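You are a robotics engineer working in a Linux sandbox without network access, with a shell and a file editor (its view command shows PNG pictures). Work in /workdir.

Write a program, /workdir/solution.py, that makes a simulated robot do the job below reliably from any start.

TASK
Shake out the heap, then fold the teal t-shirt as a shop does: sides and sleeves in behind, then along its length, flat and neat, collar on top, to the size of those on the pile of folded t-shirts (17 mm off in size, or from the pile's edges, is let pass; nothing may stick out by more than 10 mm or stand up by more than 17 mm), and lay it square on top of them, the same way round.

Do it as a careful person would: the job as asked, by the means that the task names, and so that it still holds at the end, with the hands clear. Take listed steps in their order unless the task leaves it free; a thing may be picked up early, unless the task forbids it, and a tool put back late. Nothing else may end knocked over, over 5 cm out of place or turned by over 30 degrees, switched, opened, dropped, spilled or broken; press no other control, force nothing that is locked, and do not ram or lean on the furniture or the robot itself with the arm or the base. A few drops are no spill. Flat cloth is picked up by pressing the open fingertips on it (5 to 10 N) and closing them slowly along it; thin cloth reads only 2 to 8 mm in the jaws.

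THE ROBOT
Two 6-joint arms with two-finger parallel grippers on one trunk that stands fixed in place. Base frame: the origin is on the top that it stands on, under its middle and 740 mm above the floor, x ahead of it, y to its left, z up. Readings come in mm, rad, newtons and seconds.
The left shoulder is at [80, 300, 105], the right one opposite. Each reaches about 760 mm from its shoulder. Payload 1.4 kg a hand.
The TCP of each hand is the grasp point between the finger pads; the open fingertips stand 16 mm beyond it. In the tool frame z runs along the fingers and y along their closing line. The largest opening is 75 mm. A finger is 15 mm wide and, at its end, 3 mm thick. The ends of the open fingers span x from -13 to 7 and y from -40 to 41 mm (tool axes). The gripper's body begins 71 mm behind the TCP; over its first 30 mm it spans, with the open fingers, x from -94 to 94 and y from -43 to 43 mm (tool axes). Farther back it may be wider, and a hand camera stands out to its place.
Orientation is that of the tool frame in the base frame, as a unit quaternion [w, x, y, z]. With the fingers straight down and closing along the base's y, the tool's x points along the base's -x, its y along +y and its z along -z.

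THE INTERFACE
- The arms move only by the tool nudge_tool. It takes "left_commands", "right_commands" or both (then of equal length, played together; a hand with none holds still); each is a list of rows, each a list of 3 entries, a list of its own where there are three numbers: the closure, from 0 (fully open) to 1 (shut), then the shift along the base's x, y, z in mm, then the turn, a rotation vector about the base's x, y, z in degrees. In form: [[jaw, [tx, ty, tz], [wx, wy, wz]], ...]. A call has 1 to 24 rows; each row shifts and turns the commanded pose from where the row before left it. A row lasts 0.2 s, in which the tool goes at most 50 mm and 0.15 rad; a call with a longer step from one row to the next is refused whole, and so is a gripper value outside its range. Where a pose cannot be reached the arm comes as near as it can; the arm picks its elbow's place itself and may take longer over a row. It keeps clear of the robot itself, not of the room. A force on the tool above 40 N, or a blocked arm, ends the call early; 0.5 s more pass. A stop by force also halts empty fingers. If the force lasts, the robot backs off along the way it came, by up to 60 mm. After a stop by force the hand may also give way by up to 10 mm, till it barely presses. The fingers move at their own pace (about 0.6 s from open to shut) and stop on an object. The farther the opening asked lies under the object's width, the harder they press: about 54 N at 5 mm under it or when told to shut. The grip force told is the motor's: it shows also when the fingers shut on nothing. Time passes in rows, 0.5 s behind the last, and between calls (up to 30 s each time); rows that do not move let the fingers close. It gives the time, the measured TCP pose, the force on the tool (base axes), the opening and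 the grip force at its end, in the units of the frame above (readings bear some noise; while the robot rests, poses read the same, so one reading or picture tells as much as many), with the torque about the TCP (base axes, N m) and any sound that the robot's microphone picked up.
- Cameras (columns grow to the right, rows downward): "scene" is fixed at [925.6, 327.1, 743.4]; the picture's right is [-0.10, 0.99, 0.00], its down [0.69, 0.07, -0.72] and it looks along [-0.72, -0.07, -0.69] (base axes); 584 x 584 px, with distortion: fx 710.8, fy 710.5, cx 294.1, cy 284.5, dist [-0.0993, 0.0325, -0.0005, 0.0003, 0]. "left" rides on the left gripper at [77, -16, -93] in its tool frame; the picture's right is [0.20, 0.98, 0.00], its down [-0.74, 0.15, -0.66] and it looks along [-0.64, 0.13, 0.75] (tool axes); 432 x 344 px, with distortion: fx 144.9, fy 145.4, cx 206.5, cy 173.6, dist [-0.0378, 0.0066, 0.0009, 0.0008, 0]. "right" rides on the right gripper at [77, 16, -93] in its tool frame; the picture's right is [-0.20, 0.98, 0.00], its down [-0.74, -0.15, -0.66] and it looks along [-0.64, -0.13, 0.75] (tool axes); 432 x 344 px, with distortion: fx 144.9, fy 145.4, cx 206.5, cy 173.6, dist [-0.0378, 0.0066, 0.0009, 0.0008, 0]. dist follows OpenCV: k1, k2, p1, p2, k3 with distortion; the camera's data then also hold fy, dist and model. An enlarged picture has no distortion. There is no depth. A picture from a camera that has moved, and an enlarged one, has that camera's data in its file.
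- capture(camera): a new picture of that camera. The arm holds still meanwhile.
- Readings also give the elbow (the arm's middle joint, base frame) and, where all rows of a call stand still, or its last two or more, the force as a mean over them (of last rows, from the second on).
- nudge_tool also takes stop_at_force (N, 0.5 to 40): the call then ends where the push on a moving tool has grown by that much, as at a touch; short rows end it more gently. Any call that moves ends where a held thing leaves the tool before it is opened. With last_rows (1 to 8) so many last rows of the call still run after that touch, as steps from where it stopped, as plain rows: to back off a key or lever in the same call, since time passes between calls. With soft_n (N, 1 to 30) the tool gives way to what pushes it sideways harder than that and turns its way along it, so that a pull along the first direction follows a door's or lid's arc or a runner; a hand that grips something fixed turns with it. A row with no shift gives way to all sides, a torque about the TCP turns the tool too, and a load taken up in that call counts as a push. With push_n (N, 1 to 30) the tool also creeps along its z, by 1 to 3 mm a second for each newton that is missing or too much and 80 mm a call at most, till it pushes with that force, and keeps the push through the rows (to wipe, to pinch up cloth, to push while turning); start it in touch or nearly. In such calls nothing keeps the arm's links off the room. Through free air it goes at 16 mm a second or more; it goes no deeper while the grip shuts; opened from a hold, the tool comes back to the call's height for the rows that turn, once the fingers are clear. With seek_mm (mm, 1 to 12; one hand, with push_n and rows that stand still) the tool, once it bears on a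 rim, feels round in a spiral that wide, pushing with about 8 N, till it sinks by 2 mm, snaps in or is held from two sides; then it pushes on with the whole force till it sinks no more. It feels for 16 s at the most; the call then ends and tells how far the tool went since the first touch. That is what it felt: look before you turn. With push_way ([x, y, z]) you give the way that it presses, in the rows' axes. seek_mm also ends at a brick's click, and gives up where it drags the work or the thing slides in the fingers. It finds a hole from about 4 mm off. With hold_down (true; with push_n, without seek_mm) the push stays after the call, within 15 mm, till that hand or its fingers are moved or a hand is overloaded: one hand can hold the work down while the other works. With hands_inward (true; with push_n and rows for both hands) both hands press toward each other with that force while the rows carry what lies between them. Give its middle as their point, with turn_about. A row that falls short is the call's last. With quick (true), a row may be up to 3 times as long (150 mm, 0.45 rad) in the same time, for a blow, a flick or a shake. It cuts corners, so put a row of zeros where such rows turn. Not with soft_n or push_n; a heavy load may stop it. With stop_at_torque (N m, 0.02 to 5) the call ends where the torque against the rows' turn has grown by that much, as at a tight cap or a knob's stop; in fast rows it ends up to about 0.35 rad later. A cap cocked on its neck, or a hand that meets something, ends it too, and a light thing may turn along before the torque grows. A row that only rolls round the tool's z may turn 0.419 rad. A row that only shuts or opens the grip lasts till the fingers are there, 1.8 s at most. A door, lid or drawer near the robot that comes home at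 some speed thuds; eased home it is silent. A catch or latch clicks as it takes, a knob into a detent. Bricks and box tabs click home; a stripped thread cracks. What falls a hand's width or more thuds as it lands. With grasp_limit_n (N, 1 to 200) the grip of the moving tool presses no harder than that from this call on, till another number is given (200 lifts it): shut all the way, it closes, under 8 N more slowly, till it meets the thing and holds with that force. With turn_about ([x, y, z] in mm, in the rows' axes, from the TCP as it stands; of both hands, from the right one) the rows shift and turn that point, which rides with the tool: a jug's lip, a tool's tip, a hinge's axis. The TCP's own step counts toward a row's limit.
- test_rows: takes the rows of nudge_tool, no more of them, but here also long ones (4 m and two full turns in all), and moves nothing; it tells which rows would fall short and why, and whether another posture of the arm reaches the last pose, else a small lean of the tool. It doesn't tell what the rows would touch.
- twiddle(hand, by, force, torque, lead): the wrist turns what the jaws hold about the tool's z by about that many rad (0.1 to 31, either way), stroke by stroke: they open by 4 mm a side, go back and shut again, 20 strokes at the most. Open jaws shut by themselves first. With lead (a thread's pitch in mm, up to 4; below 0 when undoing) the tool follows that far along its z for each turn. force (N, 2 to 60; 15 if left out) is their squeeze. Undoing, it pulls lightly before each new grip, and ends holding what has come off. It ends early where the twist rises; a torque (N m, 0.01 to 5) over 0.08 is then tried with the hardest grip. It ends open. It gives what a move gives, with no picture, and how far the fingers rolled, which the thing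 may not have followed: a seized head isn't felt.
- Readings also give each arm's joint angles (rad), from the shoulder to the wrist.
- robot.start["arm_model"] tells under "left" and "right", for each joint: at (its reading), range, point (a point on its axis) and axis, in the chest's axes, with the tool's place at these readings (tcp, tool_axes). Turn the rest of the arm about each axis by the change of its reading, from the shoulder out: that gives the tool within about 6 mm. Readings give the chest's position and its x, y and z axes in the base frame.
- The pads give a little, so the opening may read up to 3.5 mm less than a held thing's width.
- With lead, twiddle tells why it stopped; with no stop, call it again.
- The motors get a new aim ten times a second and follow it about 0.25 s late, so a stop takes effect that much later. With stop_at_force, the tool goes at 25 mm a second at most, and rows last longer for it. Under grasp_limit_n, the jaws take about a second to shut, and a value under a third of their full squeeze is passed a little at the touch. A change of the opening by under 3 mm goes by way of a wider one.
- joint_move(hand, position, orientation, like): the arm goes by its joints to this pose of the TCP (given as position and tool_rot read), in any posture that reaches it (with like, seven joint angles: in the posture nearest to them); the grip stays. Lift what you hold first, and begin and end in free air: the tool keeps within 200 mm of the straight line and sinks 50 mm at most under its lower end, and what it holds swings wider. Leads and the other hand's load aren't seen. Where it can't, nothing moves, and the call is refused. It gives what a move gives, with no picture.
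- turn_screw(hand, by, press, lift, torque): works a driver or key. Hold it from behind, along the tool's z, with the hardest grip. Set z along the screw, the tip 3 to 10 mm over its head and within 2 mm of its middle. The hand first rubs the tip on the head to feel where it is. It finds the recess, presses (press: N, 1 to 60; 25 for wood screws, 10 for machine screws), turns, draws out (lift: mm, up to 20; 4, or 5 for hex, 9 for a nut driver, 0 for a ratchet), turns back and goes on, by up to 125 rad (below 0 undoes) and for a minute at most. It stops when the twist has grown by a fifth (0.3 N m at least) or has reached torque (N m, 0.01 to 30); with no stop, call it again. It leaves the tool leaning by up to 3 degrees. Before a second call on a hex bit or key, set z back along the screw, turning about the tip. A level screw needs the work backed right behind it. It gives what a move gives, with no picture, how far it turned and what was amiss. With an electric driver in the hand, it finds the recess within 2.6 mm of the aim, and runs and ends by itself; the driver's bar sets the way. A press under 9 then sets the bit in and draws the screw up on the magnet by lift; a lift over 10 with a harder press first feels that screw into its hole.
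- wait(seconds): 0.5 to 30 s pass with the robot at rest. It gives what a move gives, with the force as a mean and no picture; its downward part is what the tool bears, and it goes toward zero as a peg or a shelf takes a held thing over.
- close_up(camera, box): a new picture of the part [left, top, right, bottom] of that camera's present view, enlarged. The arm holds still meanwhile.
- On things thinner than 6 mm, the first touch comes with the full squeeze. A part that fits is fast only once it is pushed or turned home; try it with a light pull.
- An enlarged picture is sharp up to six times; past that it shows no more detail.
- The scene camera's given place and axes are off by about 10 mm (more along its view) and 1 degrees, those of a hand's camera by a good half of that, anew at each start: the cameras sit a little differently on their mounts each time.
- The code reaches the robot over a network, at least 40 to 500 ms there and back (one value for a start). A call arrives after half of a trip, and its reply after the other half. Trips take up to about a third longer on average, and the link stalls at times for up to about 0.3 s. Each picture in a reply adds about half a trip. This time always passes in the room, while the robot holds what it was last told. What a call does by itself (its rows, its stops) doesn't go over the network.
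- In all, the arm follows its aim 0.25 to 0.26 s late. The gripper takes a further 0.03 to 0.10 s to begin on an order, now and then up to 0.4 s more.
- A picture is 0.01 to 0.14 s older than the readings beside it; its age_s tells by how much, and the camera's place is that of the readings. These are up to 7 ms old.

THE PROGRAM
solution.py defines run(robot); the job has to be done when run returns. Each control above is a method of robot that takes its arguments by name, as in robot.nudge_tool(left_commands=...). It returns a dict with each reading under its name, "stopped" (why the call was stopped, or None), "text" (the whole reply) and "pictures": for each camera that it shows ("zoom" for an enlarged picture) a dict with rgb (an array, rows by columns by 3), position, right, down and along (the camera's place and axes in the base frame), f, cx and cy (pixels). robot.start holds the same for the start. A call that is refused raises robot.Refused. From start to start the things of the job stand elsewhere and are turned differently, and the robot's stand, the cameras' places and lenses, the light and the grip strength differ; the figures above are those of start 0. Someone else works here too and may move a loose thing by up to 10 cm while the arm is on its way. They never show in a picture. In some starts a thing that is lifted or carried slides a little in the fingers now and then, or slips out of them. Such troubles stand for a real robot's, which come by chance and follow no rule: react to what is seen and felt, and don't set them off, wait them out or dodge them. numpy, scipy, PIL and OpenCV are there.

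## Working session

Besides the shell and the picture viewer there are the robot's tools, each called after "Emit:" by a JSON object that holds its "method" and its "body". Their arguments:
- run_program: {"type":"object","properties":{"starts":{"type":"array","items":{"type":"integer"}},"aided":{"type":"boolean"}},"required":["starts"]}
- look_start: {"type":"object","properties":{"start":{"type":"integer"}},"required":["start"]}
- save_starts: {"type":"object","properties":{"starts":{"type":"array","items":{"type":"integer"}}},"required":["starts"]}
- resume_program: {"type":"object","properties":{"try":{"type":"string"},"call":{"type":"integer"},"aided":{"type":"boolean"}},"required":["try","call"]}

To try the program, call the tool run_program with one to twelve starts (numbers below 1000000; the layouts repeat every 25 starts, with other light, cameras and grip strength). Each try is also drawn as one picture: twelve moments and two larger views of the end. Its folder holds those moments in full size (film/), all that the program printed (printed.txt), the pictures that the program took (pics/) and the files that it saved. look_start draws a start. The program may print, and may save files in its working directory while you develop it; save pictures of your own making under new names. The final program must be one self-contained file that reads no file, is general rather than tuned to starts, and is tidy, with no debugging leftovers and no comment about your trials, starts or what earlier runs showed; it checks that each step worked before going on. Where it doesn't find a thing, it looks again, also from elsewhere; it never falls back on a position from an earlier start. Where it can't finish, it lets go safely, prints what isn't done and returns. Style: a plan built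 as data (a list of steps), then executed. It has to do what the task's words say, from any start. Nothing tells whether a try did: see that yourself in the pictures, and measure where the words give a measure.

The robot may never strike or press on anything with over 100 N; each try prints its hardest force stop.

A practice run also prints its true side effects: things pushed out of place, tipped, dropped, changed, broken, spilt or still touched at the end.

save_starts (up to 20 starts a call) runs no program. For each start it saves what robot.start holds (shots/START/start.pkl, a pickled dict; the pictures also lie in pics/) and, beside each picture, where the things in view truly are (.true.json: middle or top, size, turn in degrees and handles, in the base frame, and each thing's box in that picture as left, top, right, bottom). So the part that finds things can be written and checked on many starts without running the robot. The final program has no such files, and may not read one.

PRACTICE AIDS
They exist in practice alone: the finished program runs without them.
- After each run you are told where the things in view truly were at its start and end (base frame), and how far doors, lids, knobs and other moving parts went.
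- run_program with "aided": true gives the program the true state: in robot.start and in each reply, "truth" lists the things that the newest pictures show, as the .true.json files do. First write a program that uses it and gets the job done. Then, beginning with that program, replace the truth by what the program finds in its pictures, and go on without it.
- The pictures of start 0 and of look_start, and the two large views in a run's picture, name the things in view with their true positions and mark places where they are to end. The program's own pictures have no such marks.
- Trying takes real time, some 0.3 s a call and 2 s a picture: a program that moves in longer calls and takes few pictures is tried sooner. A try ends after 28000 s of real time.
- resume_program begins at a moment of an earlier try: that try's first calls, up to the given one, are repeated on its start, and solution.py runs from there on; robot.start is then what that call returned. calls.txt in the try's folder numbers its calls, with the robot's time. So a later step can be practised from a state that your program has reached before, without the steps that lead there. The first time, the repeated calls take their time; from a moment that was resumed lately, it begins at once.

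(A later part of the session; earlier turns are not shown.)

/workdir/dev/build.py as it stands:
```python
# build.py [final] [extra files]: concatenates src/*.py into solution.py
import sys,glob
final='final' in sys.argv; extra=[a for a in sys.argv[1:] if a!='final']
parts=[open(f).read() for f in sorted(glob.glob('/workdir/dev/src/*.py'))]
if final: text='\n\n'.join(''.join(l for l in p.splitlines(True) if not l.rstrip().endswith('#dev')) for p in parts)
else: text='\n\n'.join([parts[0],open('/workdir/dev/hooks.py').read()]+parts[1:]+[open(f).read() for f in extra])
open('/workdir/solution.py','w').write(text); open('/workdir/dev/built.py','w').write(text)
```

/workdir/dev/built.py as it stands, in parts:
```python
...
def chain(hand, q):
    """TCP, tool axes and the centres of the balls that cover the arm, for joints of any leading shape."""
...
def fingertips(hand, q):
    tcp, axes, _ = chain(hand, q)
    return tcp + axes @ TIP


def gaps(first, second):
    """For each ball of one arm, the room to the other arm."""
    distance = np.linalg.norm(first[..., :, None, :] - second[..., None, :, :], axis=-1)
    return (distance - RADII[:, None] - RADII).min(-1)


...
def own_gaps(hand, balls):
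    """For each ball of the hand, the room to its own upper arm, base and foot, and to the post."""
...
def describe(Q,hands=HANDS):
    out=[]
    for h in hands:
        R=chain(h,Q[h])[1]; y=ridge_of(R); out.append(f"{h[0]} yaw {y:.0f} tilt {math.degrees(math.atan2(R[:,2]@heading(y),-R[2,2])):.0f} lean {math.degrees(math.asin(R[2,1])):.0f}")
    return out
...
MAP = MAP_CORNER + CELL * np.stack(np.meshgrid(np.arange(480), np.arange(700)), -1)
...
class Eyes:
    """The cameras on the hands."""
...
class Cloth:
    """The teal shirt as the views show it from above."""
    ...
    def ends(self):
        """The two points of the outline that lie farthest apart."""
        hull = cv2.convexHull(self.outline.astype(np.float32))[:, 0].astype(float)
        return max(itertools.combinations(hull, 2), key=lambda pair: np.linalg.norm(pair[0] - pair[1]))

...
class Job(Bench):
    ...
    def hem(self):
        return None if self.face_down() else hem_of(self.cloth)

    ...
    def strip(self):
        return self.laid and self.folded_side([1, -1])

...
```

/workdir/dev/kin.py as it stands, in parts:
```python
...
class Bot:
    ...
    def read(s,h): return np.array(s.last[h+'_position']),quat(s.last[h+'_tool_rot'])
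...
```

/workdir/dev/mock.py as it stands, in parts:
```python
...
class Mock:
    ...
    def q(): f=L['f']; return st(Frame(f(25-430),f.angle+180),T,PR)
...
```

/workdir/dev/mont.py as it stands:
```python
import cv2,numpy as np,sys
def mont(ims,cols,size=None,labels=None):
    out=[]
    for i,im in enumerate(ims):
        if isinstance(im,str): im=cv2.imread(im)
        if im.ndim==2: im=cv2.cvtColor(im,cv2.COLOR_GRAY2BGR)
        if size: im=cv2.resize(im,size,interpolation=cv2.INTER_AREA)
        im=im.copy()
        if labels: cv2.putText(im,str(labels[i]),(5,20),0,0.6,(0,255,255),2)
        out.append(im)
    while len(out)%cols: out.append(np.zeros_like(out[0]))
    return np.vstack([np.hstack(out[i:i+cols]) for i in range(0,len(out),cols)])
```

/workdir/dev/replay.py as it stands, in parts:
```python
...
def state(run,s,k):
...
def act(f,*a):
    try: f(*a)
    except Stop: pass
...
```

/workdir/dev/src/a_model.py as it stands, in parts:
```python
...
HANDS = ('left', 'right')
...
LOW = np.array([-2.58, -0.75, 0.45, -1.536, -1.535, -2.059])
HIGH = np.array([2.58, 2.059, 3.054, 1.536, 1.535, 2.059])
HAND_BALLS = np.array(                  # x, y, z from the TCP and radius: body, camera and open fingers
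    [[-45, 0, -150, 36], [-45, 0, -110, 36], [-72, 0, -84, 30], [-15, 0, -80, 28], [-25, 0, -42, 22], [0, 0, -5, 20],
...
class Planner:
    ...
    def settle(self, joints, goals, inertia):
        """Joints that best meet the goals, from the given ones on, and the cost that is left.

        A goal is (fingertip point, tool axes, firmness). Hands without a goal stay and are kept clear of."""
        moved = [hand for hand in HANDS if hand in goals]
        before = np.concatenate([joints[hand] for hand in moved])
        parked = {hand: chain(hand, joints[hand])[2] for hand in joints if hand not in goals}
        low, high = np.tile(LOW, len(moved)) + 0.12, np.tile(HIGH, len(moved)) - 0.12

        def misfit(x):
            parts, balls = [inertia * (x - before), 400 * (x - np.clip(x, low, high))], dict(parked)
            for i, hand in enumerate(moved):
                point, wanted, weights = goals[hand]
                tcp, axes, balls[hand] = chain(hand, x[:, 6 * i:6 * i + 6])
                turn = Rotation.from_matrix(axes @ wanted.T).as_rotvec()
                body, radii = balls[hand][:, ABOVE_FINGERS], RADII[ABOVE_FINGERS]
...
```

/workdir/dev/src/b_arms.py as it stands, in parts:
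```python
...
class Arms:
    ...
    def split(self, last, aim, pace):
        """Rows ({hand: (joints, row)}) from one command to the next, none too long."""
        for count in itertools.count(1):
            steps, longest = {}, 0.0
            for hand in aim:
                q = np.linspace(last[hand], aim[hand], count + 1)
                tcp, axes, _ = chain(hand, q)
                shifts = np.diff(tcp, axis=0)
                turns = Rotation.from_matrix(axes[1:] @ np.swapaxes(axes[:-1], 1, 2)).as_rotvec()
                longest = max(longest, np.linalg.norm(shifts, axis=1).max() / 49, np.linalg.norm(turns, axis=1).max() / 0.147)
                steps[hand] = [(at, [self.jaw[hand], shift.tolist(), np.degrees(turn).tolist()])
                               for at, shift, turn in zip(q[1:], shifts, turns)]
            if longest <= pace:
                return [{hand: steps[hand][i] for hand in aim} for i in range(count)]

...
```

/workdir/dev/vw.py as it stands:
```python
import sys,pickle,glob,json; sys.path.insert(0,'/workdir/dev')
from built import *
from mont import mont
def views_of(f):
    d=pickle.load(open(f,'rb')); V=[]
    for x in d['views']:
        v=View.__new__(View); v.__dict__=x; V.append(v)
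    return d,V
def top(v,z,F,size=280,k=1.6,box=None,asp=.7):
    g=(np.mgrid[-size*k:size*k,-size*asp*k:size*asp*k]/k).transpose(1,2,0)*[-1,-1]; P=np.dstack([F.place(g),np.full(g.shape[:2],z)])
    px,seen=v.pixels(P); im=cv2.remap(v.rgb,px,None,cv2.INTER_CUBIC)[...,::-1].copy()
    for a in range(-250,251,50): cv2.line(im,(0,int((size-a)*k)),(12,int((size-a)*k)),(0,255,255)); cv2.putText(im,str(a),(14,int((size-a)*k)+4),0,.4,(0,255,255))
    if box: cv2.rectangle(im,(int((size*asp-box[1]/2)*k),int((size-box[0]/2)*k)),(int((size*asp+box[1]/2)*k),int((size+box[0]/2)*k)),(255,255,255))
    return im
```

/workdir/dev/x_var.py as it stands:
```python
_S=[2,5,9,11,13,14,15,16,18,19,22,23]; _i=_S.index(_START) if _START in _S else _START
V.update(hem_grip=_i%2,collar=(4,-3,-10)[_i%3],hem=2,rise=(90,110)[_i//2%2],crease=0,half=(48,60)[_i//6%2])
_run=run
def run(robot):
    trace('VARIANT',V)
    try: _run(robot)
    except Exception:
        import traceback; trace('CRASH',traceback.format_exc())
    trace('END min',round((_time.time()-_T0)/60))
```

View /workdir/dev/m2.png

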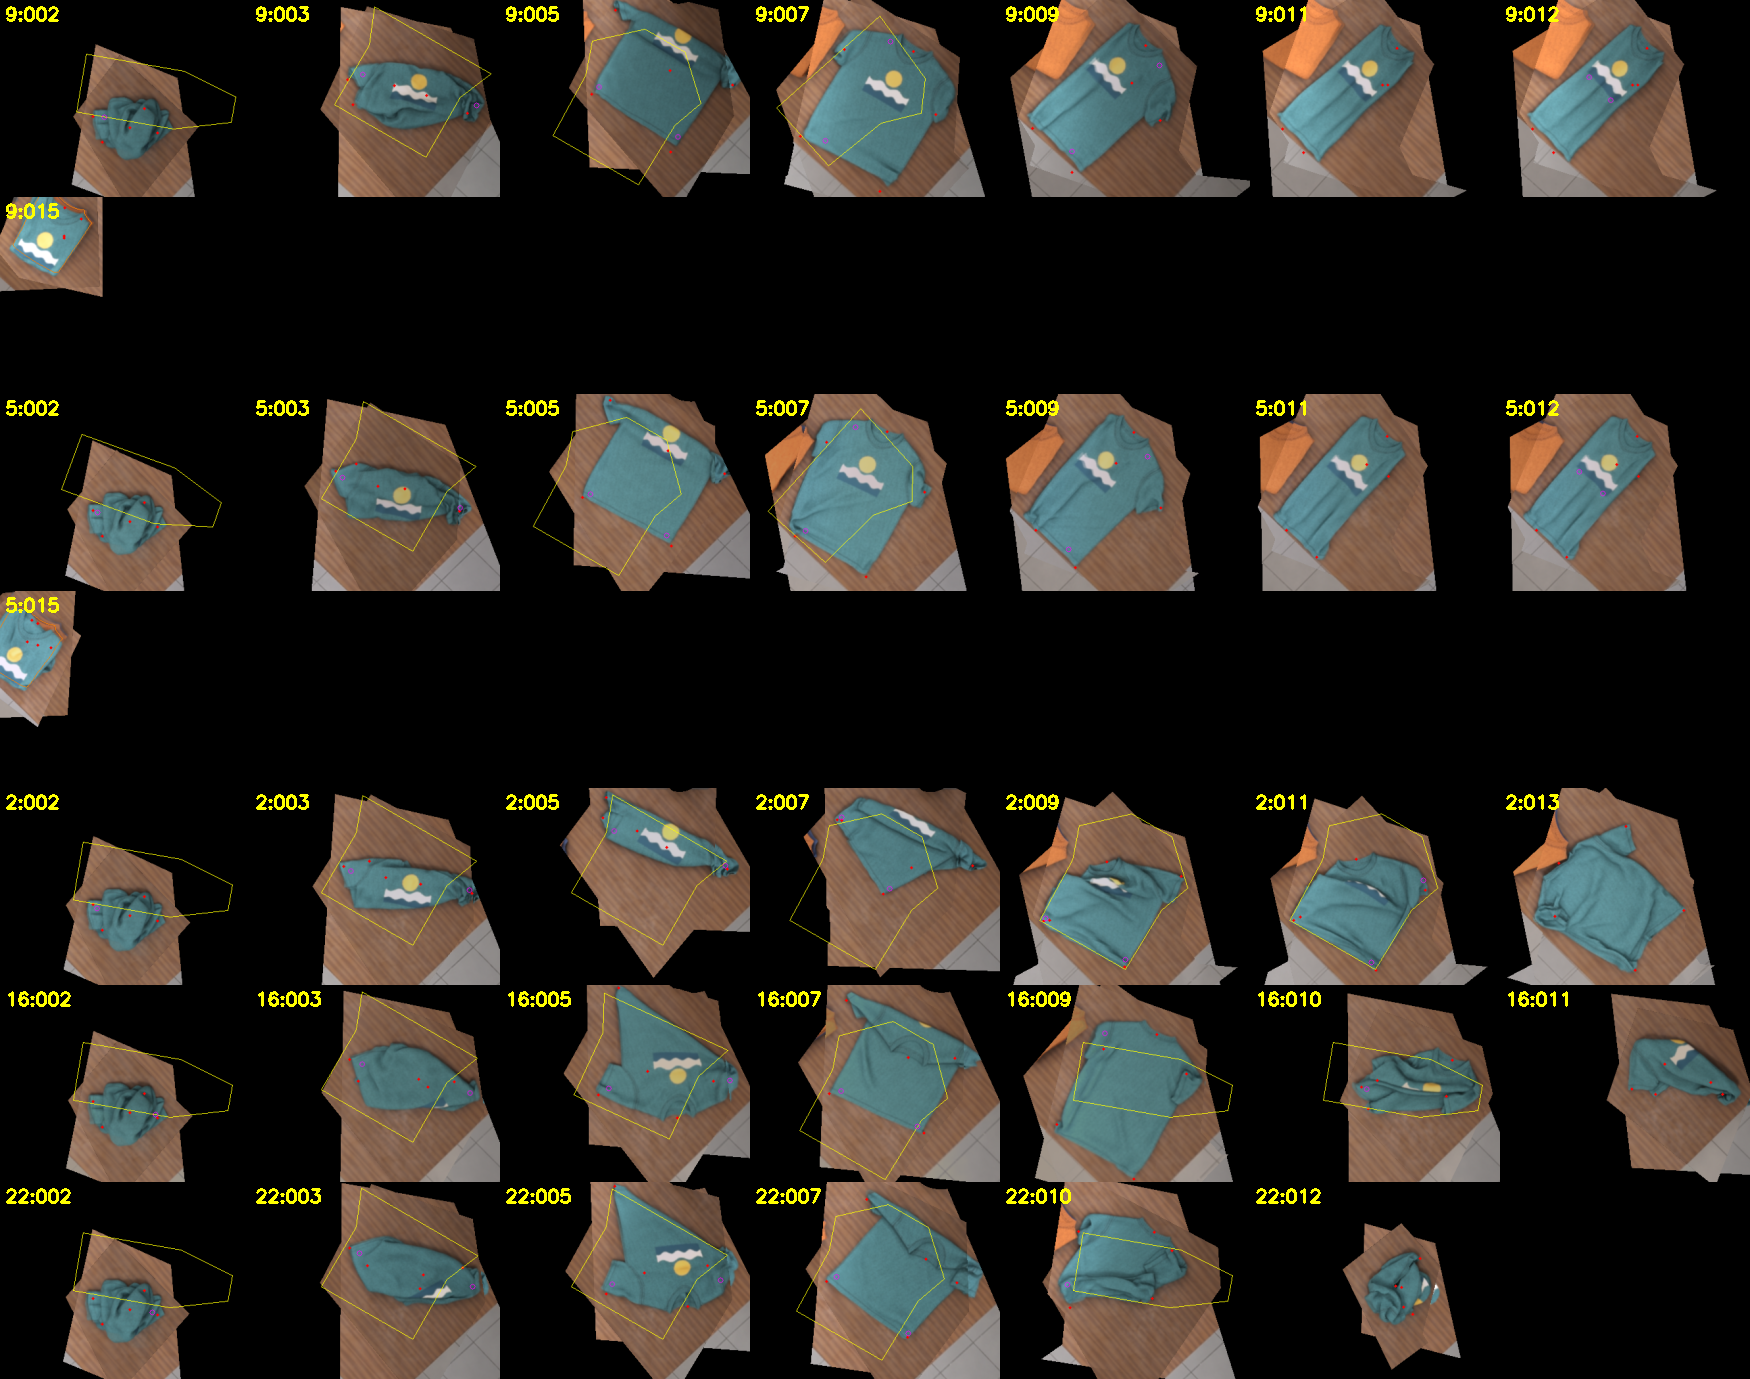

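View /workdir/dev/m1.png

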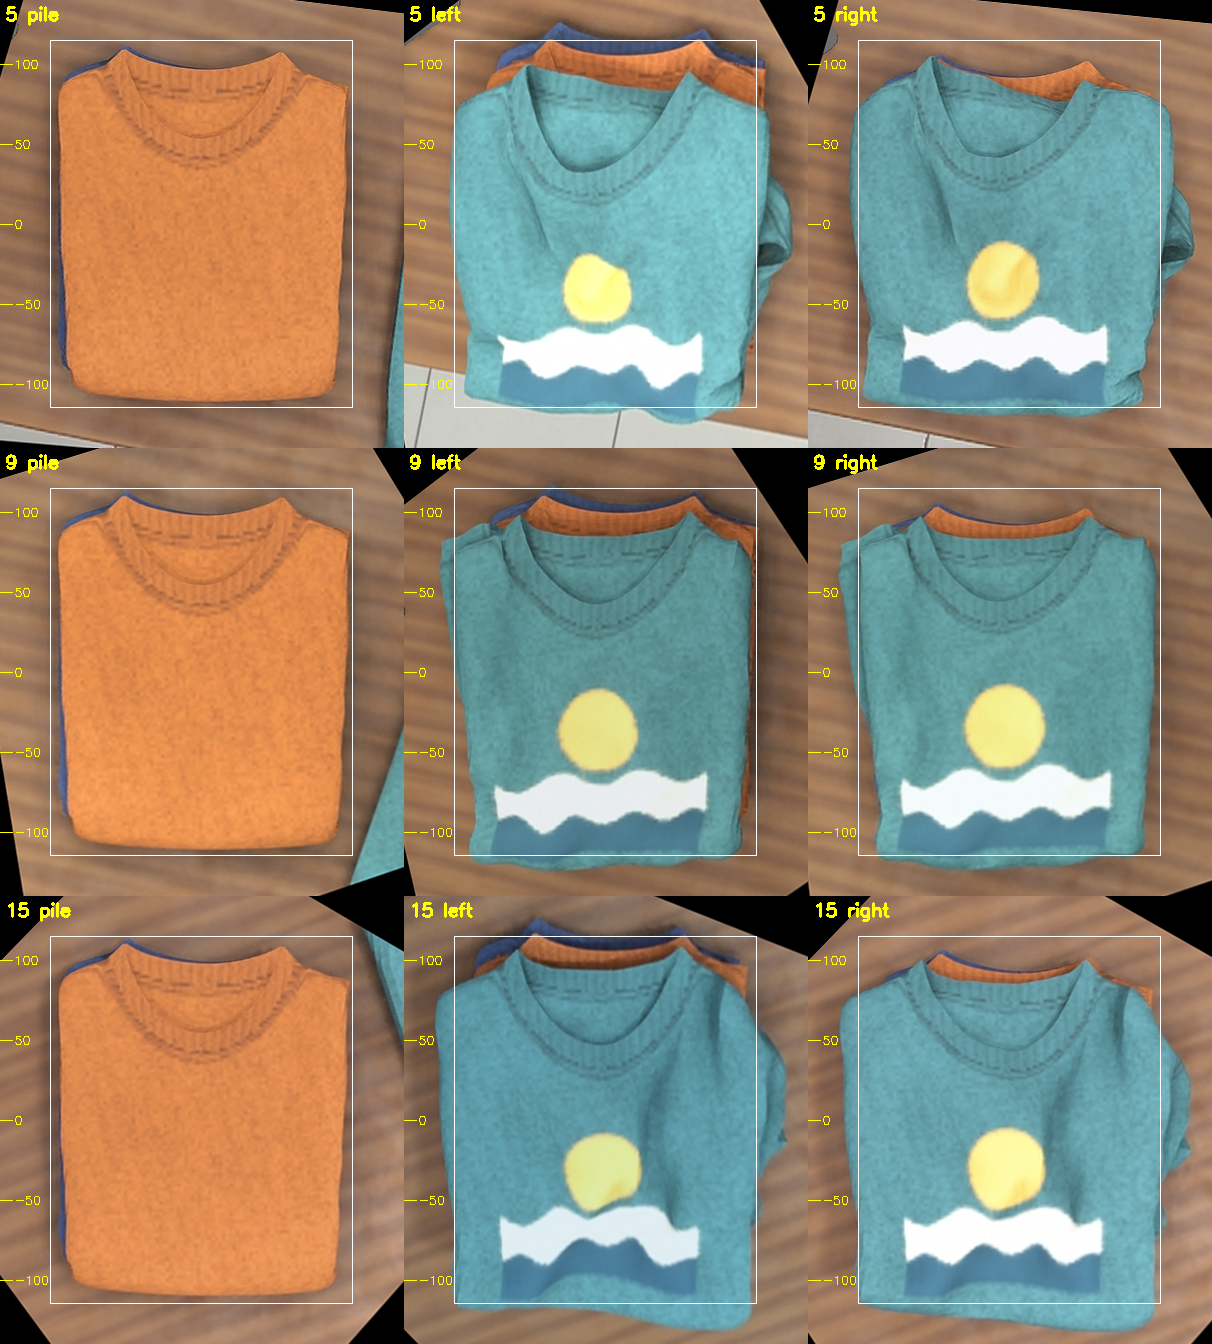

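```bash
cd /workdir/dev; python build.py x_var.py; sed -n '/OP lay it flat/,$p' /workdir/data/050/22/log.txt | cut -c1-260 | head -30; cat > /tmp/a1.py <<'E'
import sys; sys.path.insert(0,'/workdir/dev')
from replay import *
for s,k in((22,7),(9,5),(5,5)):
    j=state('050',s,k); V.update(hem_grip=0); act(j.spread_from_hem,j.hem())
    print(s)
    for rows in j.rows[-4:-2]:
        for r in rows[::3]:
            Q={h:r[h][0] for h in r}; b={h:chain(h,Q[h])[2] for h in Q}
            print(*[f'{h[0]} {Q[h].round(2)} {fingertips(h,Q[h]).round()} own {own_gaps(h,b[h]).min():.0f}' for h in Q],'gap',round(gaps(*b.values()).min()))
E
python /tmp/a1.py
```

```text
OP lay it flat from its hem min 20
  place 550,40 -30 cost 244
  stance 82 ['l yaw 52 tilt 30 lean 0', 'r yaw 52 tilt 19 lean 0']
  pinch.travel t=214.7 r28 | l 561,268,181 e -13,9,49 F -2,1,0 op 38.1 | r 359,-6,174 e -14,-8,42 F -1,-2,-2 op 38.1 gap 134  
  pinch.travel t=216.2 r3 | l 577,255,138 e 2,-5,6 F -2,1,0 op 38.1 | r 371,1,132 e -2,-1,0 F -3,-2,-2 op 38.1 gap 114  
  hang_and_lay.pinch t=218.5 r6 | l 557,239,25 e -3,-1,-9 F 5,-2,0 op 38.1 | r 385,20,34 e -3,-2,0 F 0,0,1 op 38.1 gap 81  
  pinch.press t=220.7 r16 | l 560,238,5 e 0,-2,1 F 1,-2,10 op 36.9 | r 386,22,6 e -2,0,4 F 0,0,9 op 36.9 gap 77  
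  pinch.shut t=222.4 r18 | l 559,239,4 e -1,-1,1 F 1,0,10 op 3.5 | r 387,22,6 e -2,0,3 F 0,-1,10 op 3.2 gap 76  
  pinch.shut t=223.3 r10 | l 559,239,4 e -1,-1,1 F 2,-1,10 op 3.5 | r 387,22,6 e -2,0,3 F 0,-1,10 op 3.2 gap 76  
  carry.carry t=229.1 r50 | l 419,315,424 e -2,-5,-3 F 0,-2,2 op 3.2 | r 271,98,419 e 1,14,-19 F 0,4,1 op 2.7 gap 35  
  carry.carry t=232.0 r20 | l 269,356,446 e -5,-8,-5 F 0,0,1 op 3.2 | r 136,130,450 e -2,-1,5 F 1,1,0 op 2.3 gap 38  
     gl008 [[[272,367,449],[138,106,461],[155,90,106],[220,443,135]],[198,268,57]] 0.15 461.0
  carry.carry t=238.7 r63 | l 445,249,202 e -5,-8,-7 F 0,0,0 op 2.9 | r 312,21,203 e 0,2,-10 F -1,-1,-1 op 2.6 gap 83 stopped in row 24 (right hand): the arm was blocked; the commanded pose is now the measured one 
TROUBLE stopped in row 24 (right hand): the arm was blocked; the commanded pose is now the measured one
     gl009 [[[456,259,201],[333,2,176],[202,64,2],[298,338,14]],[238,291,4]] 0.45 216.0
  let_go.carry t=244.5 r65 | l 430,219,52 e 4,1,2 F -2,2,-1 op 2.6 | r 427,-47,50 e 1,-1,0 F 0,0,1 op 2.6 gap 85  
  release.grip t=246.0 r13 | l 431,216,52 e 5,-2,2 F -3,2,0 op 74.8 | r 430,-46,51 e 4,0,1 F 0,0,1 op 74.8 gap 82  
  let_go.release t=247.3 r6 | l 424,219,129 e -2,0,-1 F -1,0,-1 op 74.8 | r 434,-45,135 e 8,1,5 F 0,0,0 op 74.8 gap 98  
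  let_go.carry t=248.7 r1 | l 426,214,230 e 0,-4,0 F -1,0,-1 op 74.8 | r 430,-44,234 e 4,2,4 F 0,-1,0 op 74.8 gap 106  
  overlook.travel t=254.5 r5 | l 384,296,379 e 16,-6,-30 F 0,-1,-2 op 0.1 | r 274,-70,377 e 3,3,-7 F 0,0,-2 op 0.0 gap 271  
  overlook.travel t=256.0 r3 | l 366,304,411 e -1,1,2 F 0,-1,-2 op 0.1 | r 274,-81,412 e -2,0,2 F 1,0,-2 op 0.0 gap 300  
SEEN k010 area 75816 mid 340,124 print None ('[[[454,222,22],[482,-27,2],[251,-2,1],[308,283,12]],[252,229,2]]', 0.51, 56.0)
  hem? 147 -12,0,3,1,-14,-7,-2,4,-33,-18,0,-1,1,1,-2,-9
  hem? 147 -12,0,3,1,-14,-7,-2,4,-33,-18,0,-1,1,1,-2,-9
  hem? 147 -12,0,3,1,-14,-7,-2,4,-33,-18,0,-1,1,1,-2,-9
  hem? 147 -12,0,3,1,-14,-7,-2,4,-33,-18,0,-1,1,1,-2,-9
  hem? 147 -12,0,3,1,-14,-7,-2,4,-33,-18,0,-1,1,1,-2,-9
OP string the heap out min 25
  place 420,440 80 cost 2
  stance 68 ['l yaw -46 tilt 30 lean -0']
22
l [ 0.03 -0.45  1.11  1.4  -0.49 -0.87] [273. 364. 431.] own 144 r [ 1.82  0.63  0.58  1.44  1.43 -1.49] [139. 139. 411.] own -1 gap 21
l [-0.11 -0.42  1.21  1.4  -0.63 -0.87] [292. 354. 399.] own 144 r [ 1.79  0.57  0.68  1.45  1.42 -1.1 ] [157. 117. 397.] own -9 gap 40
l [-0.21 -0.3   1.28  1.4  -0.68 -0.94] [331. 332. 354.] own 144 r [ 1.71  0.52  0.87  1.45  1.44 -0.64] [189.  92. 357.] own -4 gap 39
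l [-0.31 -0.12  1.32  1.39 -0.78 -1.04] [372. 306. 303.] own 144 r [ 1.61  0.47  1.12  1.42  1.41 -0.46] [230.  64. 307.] own 14 gap 50
l [-0.37  0.02  1.33  1.4  -0.87 -1.13] [399. 290. 270.] own 144 r [ 1.53  0.44  1.18  1.4   1.24 -0.57] [255.  49. 279.] own 26 gap 45
l [-0.38  0.05  1.31  1.4  -0.88 -1.15] [406. 286. 266.] own 144 r [ 1.41  0.22  1.34  1.17  0.85 -0.72] [272.  31. 252.] own 31 gap 68
l [-0.39  0.09  1.29  1.4  -0.89 -1.17] [413. 282. 263.] own 144 r [ 1.29  0.01  1.5   0.94  0.45 -0.86] [271.  38. 253.] own 56 gap 97
l [-0.4   0.18  1.26  1.4  -0.91 -1.2 ] [430. 272. 244.] own 144 r [ 1.11 -0.16  1.72  0.72  0.09 -0.94] [283.  33. 246.] own 102 gap 100
l [-0.42  0.41  1.15  1.38 -0.92 -1.25] [473. 246. 193.] own 144 r [ 0.91 -0.19  1.95  0.51 -0.1  -1.05] [325.   9. 196.] own 149 gap 100
l [-0.43  0.61  1.06  1.3  -0.92 -1.28] [516. 222. 143.] own 145 r [ 0.74 -0.11  2.1   0.32 -0.23 -1.16] [369. -15. 135.] own 149 gap 95
l [-0.44  0.82  0.91  1.22 -0.92 -1.29] [557. 197.  92.] own 146 r [ 0.58  0.01  2.18  0.15 -0.35 -1.27] [410. -41.  85.] own 142 gap 96
l [-0.38  1.02  0.65  1.19 -0.69 -1.24] [599. 177.  41.] own 146 r [ 0.44  0.24  2.03  0.22 -0.46 -1.35] [454. -65.  41.] own 154 gap 98
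9
l [ 0.07 -0.35  1.01  1.39 -0.57 -0.86] [289. 387. 445.] own 144 r [ 1.79  0.6   0.55  0.97  1.44 -1.44] [152. 144. 441.] own -10 gap 38
l [-0.14 -0.34  1.15  1.39 -0.86 -0.79] [300. 385. 414.] own 144 r [ 1.78  0.65  0.58  1.31  1.43 -1.37] [156. 146. 402.] own 6 gap 19
l [-0.32 -0.26  1.27  1.44 -1.14 -0.88] [319. 373. 384.] own 136 r [ 1.74  0.67  0.58  1.44  1.42 -0.99] [175. 130. 377.] own 12 gap 22
l [-0.24 -0.43  1.56  1.04 -0.91 -0.87] [346. 358. 360.] own 148 r [ 1.67  0.6   0.72  1.44  1.41 -0.62] [204. 104. 357.] own 12 gap 35
l [-0.27 -0.23  1.5   1.14 -0.89 -0.96] [382. 334. 316.] own 147 r [ 1.58  0.55  0.88  1.42  1.35 -0.33] [238.  82. 316.] own 26 gap 31
l [-0.29 -0.14  1.44  1.2  -0.91 -0.99] [393. 328. 304.] own 146 r [ 1.47  0.42  0.96  1.33  1.02 -0.3 ] [259.  69. 290.] own 28 gap 51
l [-0.3  -0.06  1.37  1.28 -0.94 -1.01] [399. 326. 297.] own 145 r [ 1.35  0.26  1.06  1.18  0.62 -0.32] [263.  69. 283.] own 46 gap 88
l [-0.32  0.05  1.29  1.36 -0.97 -1.05] [410. 320. 285.] own 144 r [ 1.19  0.1   1.22  1.01  0.23 -0.33] [266.  70. 286.] own 82 gap 99
l [-0.35  0.25  1.22  1.35 -1.   -1.13] [453. 296. 244.] own 144 r [ 0.99 -0.02  1.53  0.77 -0.04 -0.39] [300.  49. 246.] own 135 gap 105
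l [-0.37  0.42  1.19  1.25 -1.   -1.17] [496. 271. 194.] own 145 r [ 0.83 -0.03  1.74  0.58 -0.16 -0.49] [344.  25. 193.] own 153 gap 104
l [-0.39  0.61  1.1   1.16 -1.01 -1.2 ] [538. 246. 143.] own 147 r [ 0.69  0.05  1.88  0.4  -0.27 -0.59] [386.   0. 134.] own 154 gap 102
l [-0.4   0.82  0.94  1.09 -1.01 -1.22] [580. 221.  93.] own 147 r [ 0.56  0.16  1.96  0.25 -0.36 -0.68] [428. -26.  84.] own 155 gap 104
l [-0.32  1.02  0.67  1.15 -0.68 -1.26] [614. 204.  39.] own 147 r [ 0.49  0.35  1.82  0.31 -0.3  -0.82] [473. -53.  41.] own 155 gap 121
5
l [ 0.05 -0.58  1.26  1.42  0.08  1.94] [273. 337. 437.] own 143 r [ 0.97  0.28  0.57  1.36 -0.91  0.69] [124.  80. 441.] own 55 gap 163
l [-0.13 -0.59  1.37  1.4  -0.13  1.92] [283. 334. 410.] own 144 r [ 1.07  0.24  0.58  1.44 -0.57  0.46] [133.  74. 405.] own 47 gap 163
l [-0.33 -0.41  1.45  1.4  -0.31  1.82] [332. 306. 354.] own 144 r [ 1.09  0.15  0.78  1.44 -0.28  0.2 ] [176.  49. 355.] own 68 gap 143
l [-0.4  -0.21  1.43  1.4  -0.37  1.76] [375. 281. 308.] own 144 r [ 1.1   0.15  0.92  1.44 -0.02 -0.  ] [221.  24. 303.] own 88 gap 119
l [-0.43  0.03  1.36  1.4  -0.39  1.73] [418. 255. 262.] own 144 r [ 0.98  0.16  1.09  1.35 -0.03 -0.14] [266.   7. 261.] own 103 gap 96
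l [-0.45  0.29  1.24  1.4  -0.4   1.7 ] [461. 230. 211.] own 144 r [ 0.82  0.09  1.38  1.13 -0.12 -0.27] [309. -18. 211.] own 138 gap 94
l [-0.46  0.54  1.07  1.4  -0.41  1.69] [503. 205. 160.] own 144 r [ 0.68  0.13  1.57  0.95 -0.19 -0.4 ] [353. -41. 151.] own 149 gap 88
l [-0.47  0.79  0.87  1.37 -0.41  1.68] [545. 181. 109.] own 144 r [ 0.55  0.2   1.68  0.79 -0.25 -0.52] [394. -67. 101.] own 151 gap 94
l [-0.47  1.02  0.65  1.32 -0.4   1.68] [586. 156.  59.] own 145 r [ 0.43  0.33  1.72  0.65 -0.3  -0.62] [436. -93.  51.] own 152 gap 100
l [-0.48  1.18  0.55  1.13 -0.38  1.71] [629. 129.   8.] own 147 r [ 0.32  0.54  1.57  0.68 -0.38 -0.75] [ 478. -118.    8.] own 152 gap 99
```

```bash
cd /workdir/dev; cat > /tmp/a2.py <<'E'
import sys; sys.path.insert(0,'/workdir/dev')
from vw import *
for f in sorted(glob.glob('/workdir/data/0[45]*/*/k002_cloth.pkl')):
    d,V_=views_of(f); e=Eyes.__new__(Eyes); e.wood=d['wood']
    try: c=Cloth(e,V_,d['height'])
    except Exception as x: print(f,x); continue
    t=d['truth']; row=[]
    for end in c.ends():
        near=lambda r:(c.mask&(np.linalg.norm(MAP-end,axis=-1)<r)).sum()*4/(np.pi*r*r)
        i=np.linalg.norm(np.array(t['own_corners'])[:,:2]-end,axis=1)
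        row.append(f'corner{i.argmin()} d{i.min():.0f} {end.round()} fill {near(30):.2f} {near(50):.2f} {near(70):.2f} far {np.linalg.norm(end-c.middle):.0f}')
    print(f[14:21],*sorted(row),sep=' | ')
E
python /tmp/a2.py
```

```text
048/11/ | corner2 d17 [516. 256.] fill 0.30 0.28 0.30 far 123 | corner3 d26 [448.  20.] fill 0.31 0.30 0.30 far 123
048/13/ | corner2 d5 [512. 242.] fill 0.31 0.29 0.31 far 122 | corner3 d37 [438.  12.] fill 0.32 0.31 0.31 far 119
048/14/ | corner2 d16 [458.  26.] fill 0.32 0.29 0.31 far 122 | corner3 d24 [522. 256.] fill 0.36 0.36 0.34 far 118
048/15/ | corner2 d18 [440.  32.] fill 0.30 0.28 0.31 far 123 | corner3 d25 [508. 264.] fill 0.33 0.33 0.32 far 121
048/16/ | corner2 d19 [438.  34.] fill 0.29 0.28 0.31 far 121 | corner3 d27 [502. 266.] fill 0.32 0.32 0.31 far 122
048/18/ | corner2 d18 [438.  36.] fill 0.30 0.28 0.31 far 123 | corner3 d31 [502. 270.] fill 0.34 0.33 0.32 far 121
048/19/ | corner2 d15 [444.  32.] fill 0.33 0.29 0.31 far 122 | corner3 d23 [508. 262.] fill 0.35 0.34 0.33 far 118
048/2/k | corner2 d19 [442.  28.] fill 0.29 0.28 0.30 far 122 | corner3 d20 [510. 258.] fill 0.32 0.32 0.31 far 120
048/22/ | corner2 d26 [434.  26.] fill 0.30 0.29 0.31 far 121 | corner3 d15 [504. 254.] fill 0.32 0.33 0.31 far 120
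048/23/ | corner2 d25 [510. 266.] fill 0.32 0.29 0.31 far 124 | corner3 d18 [448.  28.] fill 0.32 0.31 0.31 far 123
048/5/k | corner2 d21 [438.  30.] fill 0.31 0.28 0.30 far 122 | corner3 d23 [502. 262.] fill 0.33 0.33 0.32 far 121
048/9/k | corner2 d20 [436.  48.] fill 0.30 0.29 0.31 far 122 | corner3 d47 [492. 284.] fill 0.32 0.32 0.31 far 123
050/11/ | corner2 d16 [516. 254.] fill 0.31 0.29 0.31 far 123 | corner3 d26 [448.  20.] fill 0.31 0.31 0.31 far 122
050/13/ | corner2 d5 [512. 240.] fill 0.31 0.29 0.30 far 123 | corner3 d40 [436.  10.] fill 0.32 0.31 0.31 far 120
050/14/ | corner2 d14 [458.  28.] fill 0.32 0.30 0.31 far 122 | corner3 d24 [522. 256.] fill 0.38 0.37 0.35 far 117
050/15/ | corner2 d20 [438.  32.] fill 0.29 0.28 0.30 far 123 | corner3 d25 [506. 264.] fill 0.35 0.34 0.33 far 120
050/16/ | corner2 d21 [436.  34.] fill 0.29 0.28 0.31 far 122 | corner3 d27 [502. 266.] fill 0.31 0.31 0.31 far 122
050/18/ | corner2 d18 [438.  36.] fill 0.29 0.27 0.30 far 124 | corner3 d33 [500. 272.] fill 0.32 0.32 0.31 far 122
050/19/ | corner2 d16 [442.  32.] fill 0.31 0.29 0.31 far 121 | corner3 d21 [504. 260.] fill 0.37 0.36 0.34 far 117
050/2/k | corner2 d19 [442.  28.] fill 0.30 0.28 0.30 far 122 | corner3 d18 [512. 256.] fill 0.34 0.33 0.32 far 119
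050/22/ | corner2 d23 [438.  26.] fill 0.32 0.29 0.31 far 120 | corner3 d17 [504. 256.] fill 0.32 0.32 0.31 far 121
050/23/ | corner2 d24 [512. 264.] fill 0.30 0.29 0.31 far 124 | corner3 d18 [448.  28.] fill 0.32 0.32 0.31 far 122
050/5/k | corner2 d22 [436.  30.] fill 0.29 0.28 0.30 far 122 | corner3 d21 [502. 260.] fill 0.34 0.34 0.33 far 119
050/9/k | corner2 d20 [436.  48.] fill 0.31 0.29 0.31 far 122 | corner3 d44 [494. 282.] fill 0.33 0.32 0.32 far 121
```

```bash
cd /workdir/dev; cp -r src src_050; python - <<'E'
import re
def sub(f,a,b,n=1):
    s=open(f).read(); assert s.count(a)>=1,(f,a); open(f,'w').write(s.replace(a,b) if n==0 else s.replace(a,b,n))
A='src/a_model.py'; Bf='src/b_arms.py'
sub(A,"HAND_BALLS = np.array(","MARGIN = np.array([0.12, 0.12, 0.12, 0.12, 0.33, 0.12])     # kept from the limits; two wrist axes line up at the fifth's\nHAND_BALLS = np.array(")
sub(A,"low, high = np.tile(LOW, len(moved)) + 0.12, np.tile(HIGH, len(moved)) - 0.12","low, high = np.tile(LOW + MARGIN, len(moved)), np.tile(HIGH - MARGIN, len(moved))")
sub(Bf,"longest = max(longest, np.linalg.norm(shifts, axis=1).max() / 49, np.linalg.norm(turns, axis=1).max() / 0.147)",
 "longest = max(longest, np.linalg.norm(shifts, axis=1).max() / 49, np.linalg.norm(turns, axis=1).max() / 0.147,\n                              np.abs(q[1] - q[0]).max() / 0.16)")
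E
python build.py x_var.py; cat > /tmp/a1.py <<'E'
import sys; sys.path.insert(0,'/workdir/dev')
from replay import *
import re
for s in (2,5,9,11,13,14,15,16,18,19,22,23):
    L=open(f'/workdir/data/050/{s}/log.txt').read(); k=int(re.findall(r'SEEN k(\d+)',L[:L.index('OP lay it flat')])[-1])
    for g in (0,):
        j=state('050',s,k); V.update(hem_grip=g); open('log.txt','w'); act(j.spread_from_hem,j.hem())
        R=[r for rows in j.rows for r in rows if len(r)==2 and r['left'][1][0]==1]
        Q={h:np.array([r[h][0] for r in R]) for h in HANDS}; b={h:chain(h,Q[h])[2] for h in HANDS}
        print(s,g,[l.strip() for l in open('log.txt') if 'stance' in l or 'place' in l],len(R),'gap',round(gaps(*b.values()).min()),'own',[round(own_gaps(h,b[h]).min()) for h in HANDS],'q0',Q['right'][:,0].max().round(2),'e',[np.abs(Q[h][:,4]).max().round(2) for h in HANDS])
E
python /tmp/a1.py
```

```text
2 0 ['place 560,20 -30 cost 236', "stance 61 ['l yaw 33 tilt 30 lean 0', 'r yaw 34 tilt 16 lean 0']"] 56 gap 48 own [143, 29] q0 1.23 e [np.float64(0.66), np.float64(1.2)]
5 0 ['place 550,10 -30 cost 222', "stance 76 ['l yaw -119 tilt -15 lean -0', 'r yaw 61 tilt 21 lean 0']"] 70 gap 73 own [143, 27] q0 1.42 e [np.float64(0.41), np.float64(1.06)]
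9 0 ['place 570,60 -30 cost 267', "stance 91 ['l yaw 58 tilt 30 lean 0', 'r yaw 58 tilt 17 lean 0']"] 73 gap 21 own [141, -36] q0 1.8 e [np.float64(0.96), np.float64(1.28)]
11 0 ['place 550,30 -30 cost 234', "stance 95 ['l yaw 60 tilt 30 lean 0', 'r yaw 60 tilt 17 lean 0']"] 74 gap 26 own [143, -45] q0 1.85 e [np.float64(0.84), np.float64(1.31)]
13 0 ['place 550,30 -30 cost 236', "stance 85 ['l yaw -120 tilt -15 lean -0', 'r yaw 60 tilt 23 lean 0']"] 72 gap 74 own [143, 20] q0 1.43 e [np.float64(0.48), np.float64(1.22)]
14 0 ['place 550,10 -30 cost 223', "stance 76 ['l yaw 58 tilt 30 lean 0', 'r yaw 58 tilt 23 lean 0']"] 70 gap 83 own [143, 27] q0 1.42 e [np.float64(0.68), np.float64(1.01)]
15 0 ['place 570,60 -30 cost 262', "stance 74 ['l yaw 61 tilt 30 lean 0', 'r yaw 61 tilt 23 lean 0']"] 77 gap 84 own [136, 27] q0 1.42 e [np.float64(0.68), np.float64(1.07)]
16 0 ['place 590,60 -30 cost 277', "stance 81 ['l yaw 65 tilt 30 lean 0', 'r yaw 65 tilt 23 lean 0']"] 73 gap 18 own [141, -28] q0 1.74 e [np.float64(0.88), np.float64(1.27)]
18 0 ['place 580,60 -30 cost 271', "stance 104 ['l yaw -117 tilt -15 lean -0', 'r yaw 63 tilt 18 lean 0']"] 74 gap 54 own [143, 26] q0 1.42 e [np.float64(0.51), np.float64(1.17)]
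19 0 ['place 550,-10 -30 cost 217', "stance 85 ['l yaw 57 tilt 30 lean 0', 'r yaw 57 tilt 20 lean 0']"] 68 gap 75 own [143, 27] q0 1.42 e [np.float64(0.64), np.float64(1.08)]
22 0 ['place 550,40 -30 cost 244', "stance 82 ['l yaw 53 tilt 30 lean 0', 'r yaw 53 tilt 19 lean 0']"] 75 gap 19 own [143, -42] q0 1.85 e [np.float64(0.89), np.float64(1.3)]
23 0 ['place 570,40 -30 cost 245', "stance 86 ['l yaw 73 tilt 30 lean 0', 'r yaw 73 tilt 21 lean 0']"] 66 gap 20 own [143, -41] q0 1.8 e [np.float64(0.83), np.float64(1.3)]
```

```bash
cd /workdir/dev; cat > /tmp/a3.py <<'E'
import sys; sys.path.insert(0,'/workdir/dev')
from replay import *
import re
for s in (11,14):
    L=open(f'/workdir/data/050/{s}/log.txt').read(); k=int(re.findall(r'SEEN k(\d+)',L[:L.index('OP lay it flat')])[-1])
    j=state('050',s,k); V.update(hem_grip=0); open('log.txt','w'); act(j.spread_from_hem,j.hem())
    R=[r for rows in j.rows for r in rows if len(r)==2 and r['left'][1][0]==1]
    for r in R[6:-8:3]:
        Q={h:r[h][0] for h in r}; b={h:chain(h,Q[h])[2] for h in Q}
        print(*[f'{h[0]} {Q[h].round(2)} {fingertips(h,Q[h]).round()} own {own_gaps(h,b[h]).min():.0f}' for h in Q],'gap',round(gaps(*b.values()).min()),describe(Q))
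    print()
E
python /tmp/a3.py
```

```text
l [-0.17  0.57  1.04  1.26 -0.46 -1.15] [522. 269. 127.] own 145 r [ 0.8   0.58  1.    1.23 -0.04 -0.23] [379.  23. 125.] own 126 gap 79 ['l yaw 59 tilt 30 lean -4', 'r yaw 59 tilt 19 lean -2']
l [-0.14  0.48  0.85  1.44 -0.43 -1.12] [503. 278. 212.] own 143 r [ 0.86  0.55  0.71  1.44  0.03 -0.19] [360.  29. 212.] own 87 gap 94 ['l yaw 58 tilt 31 lean -9', 'r yaw 59 tilt 25 lean -6']
l [-0.08  0.29  0.82  1.44 -0.34 -1.09] [477. 290. 294.] own 143 r [ 1.04  0.45  0.62  1.44  0.33 -0.21] [336.  37. 295.] own 86 gap 116 ['l yaw 57 tilt 34 lean -21', 'r yaw 58 tilt 37 lean -22']
l [-0.03  0.19  0.77  1.44 -0.26 -1.08] [458. 298. 348.] own 143 r [ 1.23  0.47  0.55  1.38  0.72 -0.32] [322.  55. 345.] own 82 gap 113 ['l yaw 56 tilt 38 lean -30', 'r yaw 56 tilt 50 lean -42']
l [ 0.02  0.14  0.71  1.44 -0.18 -1.08] [444. 303. 388.] own 143 r [ 1.37  0.51  0.55  1.3   1.08 -0.5 ] [309.  62. 382.] own 48 gap 83 ['l yaw 56 tilt 42 lean -38', 'r yaw 51 tilt 65 lean -62']
l [ 0.14  0.01  0.73  1.44 -0.05 -1.06] [404. 318. 426.] own 143 r [ 1.49  0.44  0.55  1.14  1.22 -0.72] [270.  66. 442.] own 1 gap 101 ['l yaw 55 tilt 46 lean -45', 'r yaw 42 tilt 78 lean -69']
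l [ 0.24 -0.09  0.79  1.44  0.04 -1.03] [372. 329. 439.] own 143 r [ 1.56  0.44  0.54  1.1   1.23 -0.74] [245.  79. 449.] own -20 gap 89 ['l yaw 54 tilt 49 lean -47', 'r yaw 41 tilt 80 lean -68']
l [ 0.31 -0.15  0.82  1.44  0.11 -1.01] [353. 335. 446.] own 143 r [ 1.61  0.48  0.54  1.15  1.24 -1.07] [229.  95. 446.] own -29 gap 81 ['l yaw 54 tilt 51 lean -49', 'r yaw 129 tilt -63 lean -79']
l [ 0.47 -0.34  0.97  1.44  0.15 -0.94] [297. 351. 445.] own 143 r [ 1.78  0.53  0.53  1.23  1.31 -1.25] [161. 120. 440.] own -43 gap 29 ['l yaw 55 tilt 56 lean -49', 'r yaw -179 tilt -79 lean -66']
l [ 0.35 -0.44  1.05  1.42 -0.08 -0.88] [271. 355. 440.] own 143 r [ 1.84  0.52  0.55  1.29  1.26 -1.33] [134. 130. 432.] own -37 gap 34 ['l yaw 51 tilt 61 lean -42', 'r yaw -172 tilt -77 lean -57']
l [ 0.17 -0.46  1.13  1.4  -0.27 -0.86] [276. 353. 424.] own 144 r [ 1.82  0.57  0.57  1.44  1.25 -1.29] [140. 133. 399.] own -21 gap 30 ['l yaw 49 tilt 61 lean -36', 'r yaw -173 tilt -74 lean -47']
l [ 0.04 -0.43  1.19  1.4  -0.37 -0.9 ] [293. 343. 400.] own 144 r [ 1.79  0.56  0.6   1.45  1.25 -0.96] [154. 118. 385.] own -24 gap 42 ['l yaw 49 tilt 57 lean -32', 'r yaw 170 tilt -72 lean -62']
l [-0.05 -0.3   1.25  1.4  -0.4  -0.93] [331. 323. 354.] own 144 r [ 1.69  0.48  0.8   1.46  1.24 -0.61] [194.  89. 351.] own -22 gap 42 ['l yaw 50 tilt 48 lean -25', 'r yaw 138 tilt -60 lean -69']
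l [-0.27 -0.13  1.3   1.4  -0.65 -1.07] [372. 297. 303.] own 144 r [ 1.57  0.42  1.02  1.41  1.2  -0.3 ] [233.  59. 305.] own 2 gap 48 ['l yaw 52 tilt 47 lean -14', 'r yaw 94 tilt 7 lean -70']
l [-0.35  0.02  1.28  1.39 -0.77 -1.18] [405. 278. 277.] own 144 r [ 1.46  0.32  1.24  1.29  1.06 -0.33] [262.  30. 263.] own 24 gap 58 ['l yaw 54 tilt 50 lean -9', 'r yaw 94 tilt -2 lean -62']
l [-0.36  0.05  1.27  1.4  -0.79 -1.2 ] [410. 275. 269.] own 144 r [ 1.33  0.06  1.49  0.99  0.66 -0.52] [271.  24. 246.] own 44 gap 107 ['l yaw 54 tilt 50 lean -8', 'r yaw 85 tilt 29 lean -46']
l [-0.38  0.09  1.27  1.4  -0.81 -1.22] [416. 271. 262.] own 144 r [ 1.2  -0.2   1.73  0.68  0.26 -0.7 ] [268.  31. 262.] own 84 gap 107 ['l yaw 55 tilt 50 lean -7', 'r yaw 86 tilt 49 lean -39']
l [-0.4   0.25  1.21  1.4  -0.83 -1.26] [444. 254. 228.] own 144 r [ 0.98 -0.32  2.    0.43 -0.04 -0.77] [296.  14. 229.] own 125 gap 109 ['l yaw 55 tilt 49 lean -3', 'r yaw 84 tilt 57 lean -35']
l [-0.41  0.49  1.07  1.39 -0.84 -1.3 ] [488. 229. 177.] own 144 r [ 0.79 -0.26  2.18  0.23 -0.21 -0.86] [340.  -9. 168.] own 142 gap 104 ['l yaw 56 tilt 49 lean 0', 'r yaw 85 tilt 55 lean -34']
l [-0.43  0.69  0.95  1.32 -0.84 -1.32] [530. 204. 126.] own 145 r [ 0.61 -0.15  2.29  0.04 -0.36 -0.96] [382. -35. 119.] own 130 gap 106 ['l yaw 56 tilt 49 lean 0', 'r yaw 85 tilt 55 lean -34']

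l [-0.18  0.56  1.06  1.25 -0.46 -1.14] [519. 263. 126.] own 146 r [ 0.79  0.43  1.24  1.04 -0.07 -0.21] [372.  21. 127.] own 148 gap 91 ['l yaw 58 tilt 30 lean -4', 'r yaw 58 tilt 24 lean -1']
l [-0.16  0.5   0.88  1.43 -0.44 -1.12] [503. 272. 195.] own 143 r [ 0.83  0.51  0.89  1.33 -0.04 -0.17] [358.  29. 183.] own 108 gap 83 ['l yaw 58 tilt 31 lean -7', 'r yaw 58 tilt 24 lean -2']
l [-0.12  0.34  0.85  1.44 -0.37 -1.09] [483. 281. 264.] own 143 r [ 0.92  0.45  0.68  1.44  0.06 -0.14] [337.  33. 264.] own 87 gap 109 ['l yaw 57 tilt 33 lean -17', 'r yaw 58 tilt 33 lean -7']
l [-0.06  0.18  0.8   1.44 -0.31 -1.08] [455. 294. 343.] own 143 r [ 1.05  0.37  0.55  1.38  0.21 -0.16] [314.  50. 350.] own 96 gap 125 ['l yaw 55 tilt 40 lean -28', 'r yaw 57 tilt 49 lean -15']
l [-0.02  0.14  0.76  1.44 -0.22 -1.07] [445. 297. 370.] own 143 r [ 1.22  0.36  0.55  1.35  0.57 -0.29] [306.  51. 378.] own 76 gap 128 ['l yaw 55 tilt 40 lean -34', 'r yaw 54 tilt 55 lean -33']
l [ 0.04  0.09  0.68  1.43 -0.15 -1.11] [431. 303. 415.] own 143 r [ 1.34  0.37  0.55  1.24  0.82 -0.46] [294.  62. 413.] own 41 gap 119 ['l yaw 55 tilt 46 lean -43', 'r yaw 51 tilt 66 lean -47']
l [ 0.11  0.01  0.74  1.44 -0.06 -1.07] [404. 311. 424.] own 143 r [ 1.4   0.29  0.55  1.21  0.75 -0.41] [261.  65. 442.] own 31 gap 131 ['l yaw 54 tilt 46 lean -45', 'r yaw 51 tilt 70 lean -40']
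l [ 0.21 -0.12  0.81  1.44  0.03 -1.04] [366. 322. 439.] own 143 r [ 1.41  0.22  0.55  1.19  0.55 -0.2 ] [224.  74. 458.] own 28 gap 134 ['l yaw 54 tilt 49 lean -48', 'r yaw 55 tilt 71 lean -22']
l [ 0.28 -0.19  0.86  1.44  0.09 -1.03] [345. 326. 445.] own 143 r [1.3  0.19 0.55 1.21 0.24 0.05] [208.  82. 456.] own 59 gap 131 ['l yaw 54 tilt 51 lean -49', 'r yaw 61 tilt 70 lean -2']
l [ 0.31 -0.23  0.89  1.44  0.12 -1.01] [334. 327. 446.] own 143 r [ 1.15  0.18  0.55  1.24 -0.12  0.31] [194.  80. 453.] own 62 gap 134 ['l yaw 53 tilt 51 lean -50', 'r yaw 65 tilt 67 lean 19']
l [ 0.36 -0.27  0.93  1.44  0.16 -1.  ] [320. 329. 446.] own 143 r [ 1.01  0.2   0.55  1.27 -0.49  0.53] [175.  79. 453.] own 57 gap 137 ['l yaw 53 tilt 52 lean -50', 'r yaw 69 tilt 66 lean 39']
l [ 0.43 -0.33  0.98  1.44  0.21 -0.97] [303. 330. 446.] own 143 r [ 0.91  0.3   0.55  1.29 -0.88  0.7 ] [161.  85. 448.] own 72 gap 130 ['l yaw 53 tilt 54 lean -51', 'r yaw 69 tilt 66 lean 59']
l [ 0.5  -0.46  1.09  1.42  0.21 -0.88] [272. 335. 437.] own 143 r [ 0.99  0.28  0.57  1.35 -0.86  0.69] [125.  82. 440.] own 51 gap 131 ['l yaw 49 tilt 59 lean -48', 'r yaw 68 tilt 61 lean 59']
l [ 0.21 -0.44  1.17  1.4  -0.11 -0.89] [288. 334. 407.] own 144 r [ 1.09  0.23  0.58  1.43 -0.52  0.46] [134.  75. 405.] own 44 gap 138 ['l yaw 48 tilt 55 lean -39', 'r yaw 68 tilt 53 lean 39']
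l [-0.14 -0.31  1.26  1.4  -0.45 -1.04] [334. 306. 354.] own 144 r [ 1.11  0.15  0.77  1.44 -0.23  0.19] [177.  49. 355.] own 65 gap 136 ['l yaw 51 tilt 48 lean -28', 'r yaw 65 tilt 45 lean 17']
l [-0.27 -0.13  1.29  1.4  -0.57 -1.14] [375. 281. 303.] own 144 r [ 1.11  0.15  0.92  1.44  0.   -0.01] [224.  24. 303.] own 88 gap 130 ['l yaw 53 tilt 44 lean -18', 'r yaw 64 tilt 36 lean -0']
l [-0.33  0.09  1.22  1.4  -0.63 -1.21] [420. 254. 262.] own 144 r [ 0.98  0.13  1.13  1.31 -0.03 -0.14] [267.   8. 261.] own 110 gap 116 ['l yaw 54 tilt 42 lean -12', 'r yaw 64 tilt 33 lean -3']
l [-0.37  0.33  1.11  1.4  -0.66 -1.26] [462. 229. 211.] own 144 r [ 0.82  0.06  1.42  1.09 -0.12 -0.28] [309. -17. 212.] own 142 gap 115 ['l yaw 55 tilt 41 lean -6', 'r yaw 64 tilt 33 lean -3']
l [-0.39  0.57  0.96  1.39 -0.67 -1.29] [504. 204. 160.] own 144 r [ 0.68  0.1   1.61  0.91 -0.2  -0.4 ] [353. -40. 151.] own 149 gap 106 ['l yaw 55 tilt 40 lean -3', 'r yaw 64 tilt 32 lean -2']
```

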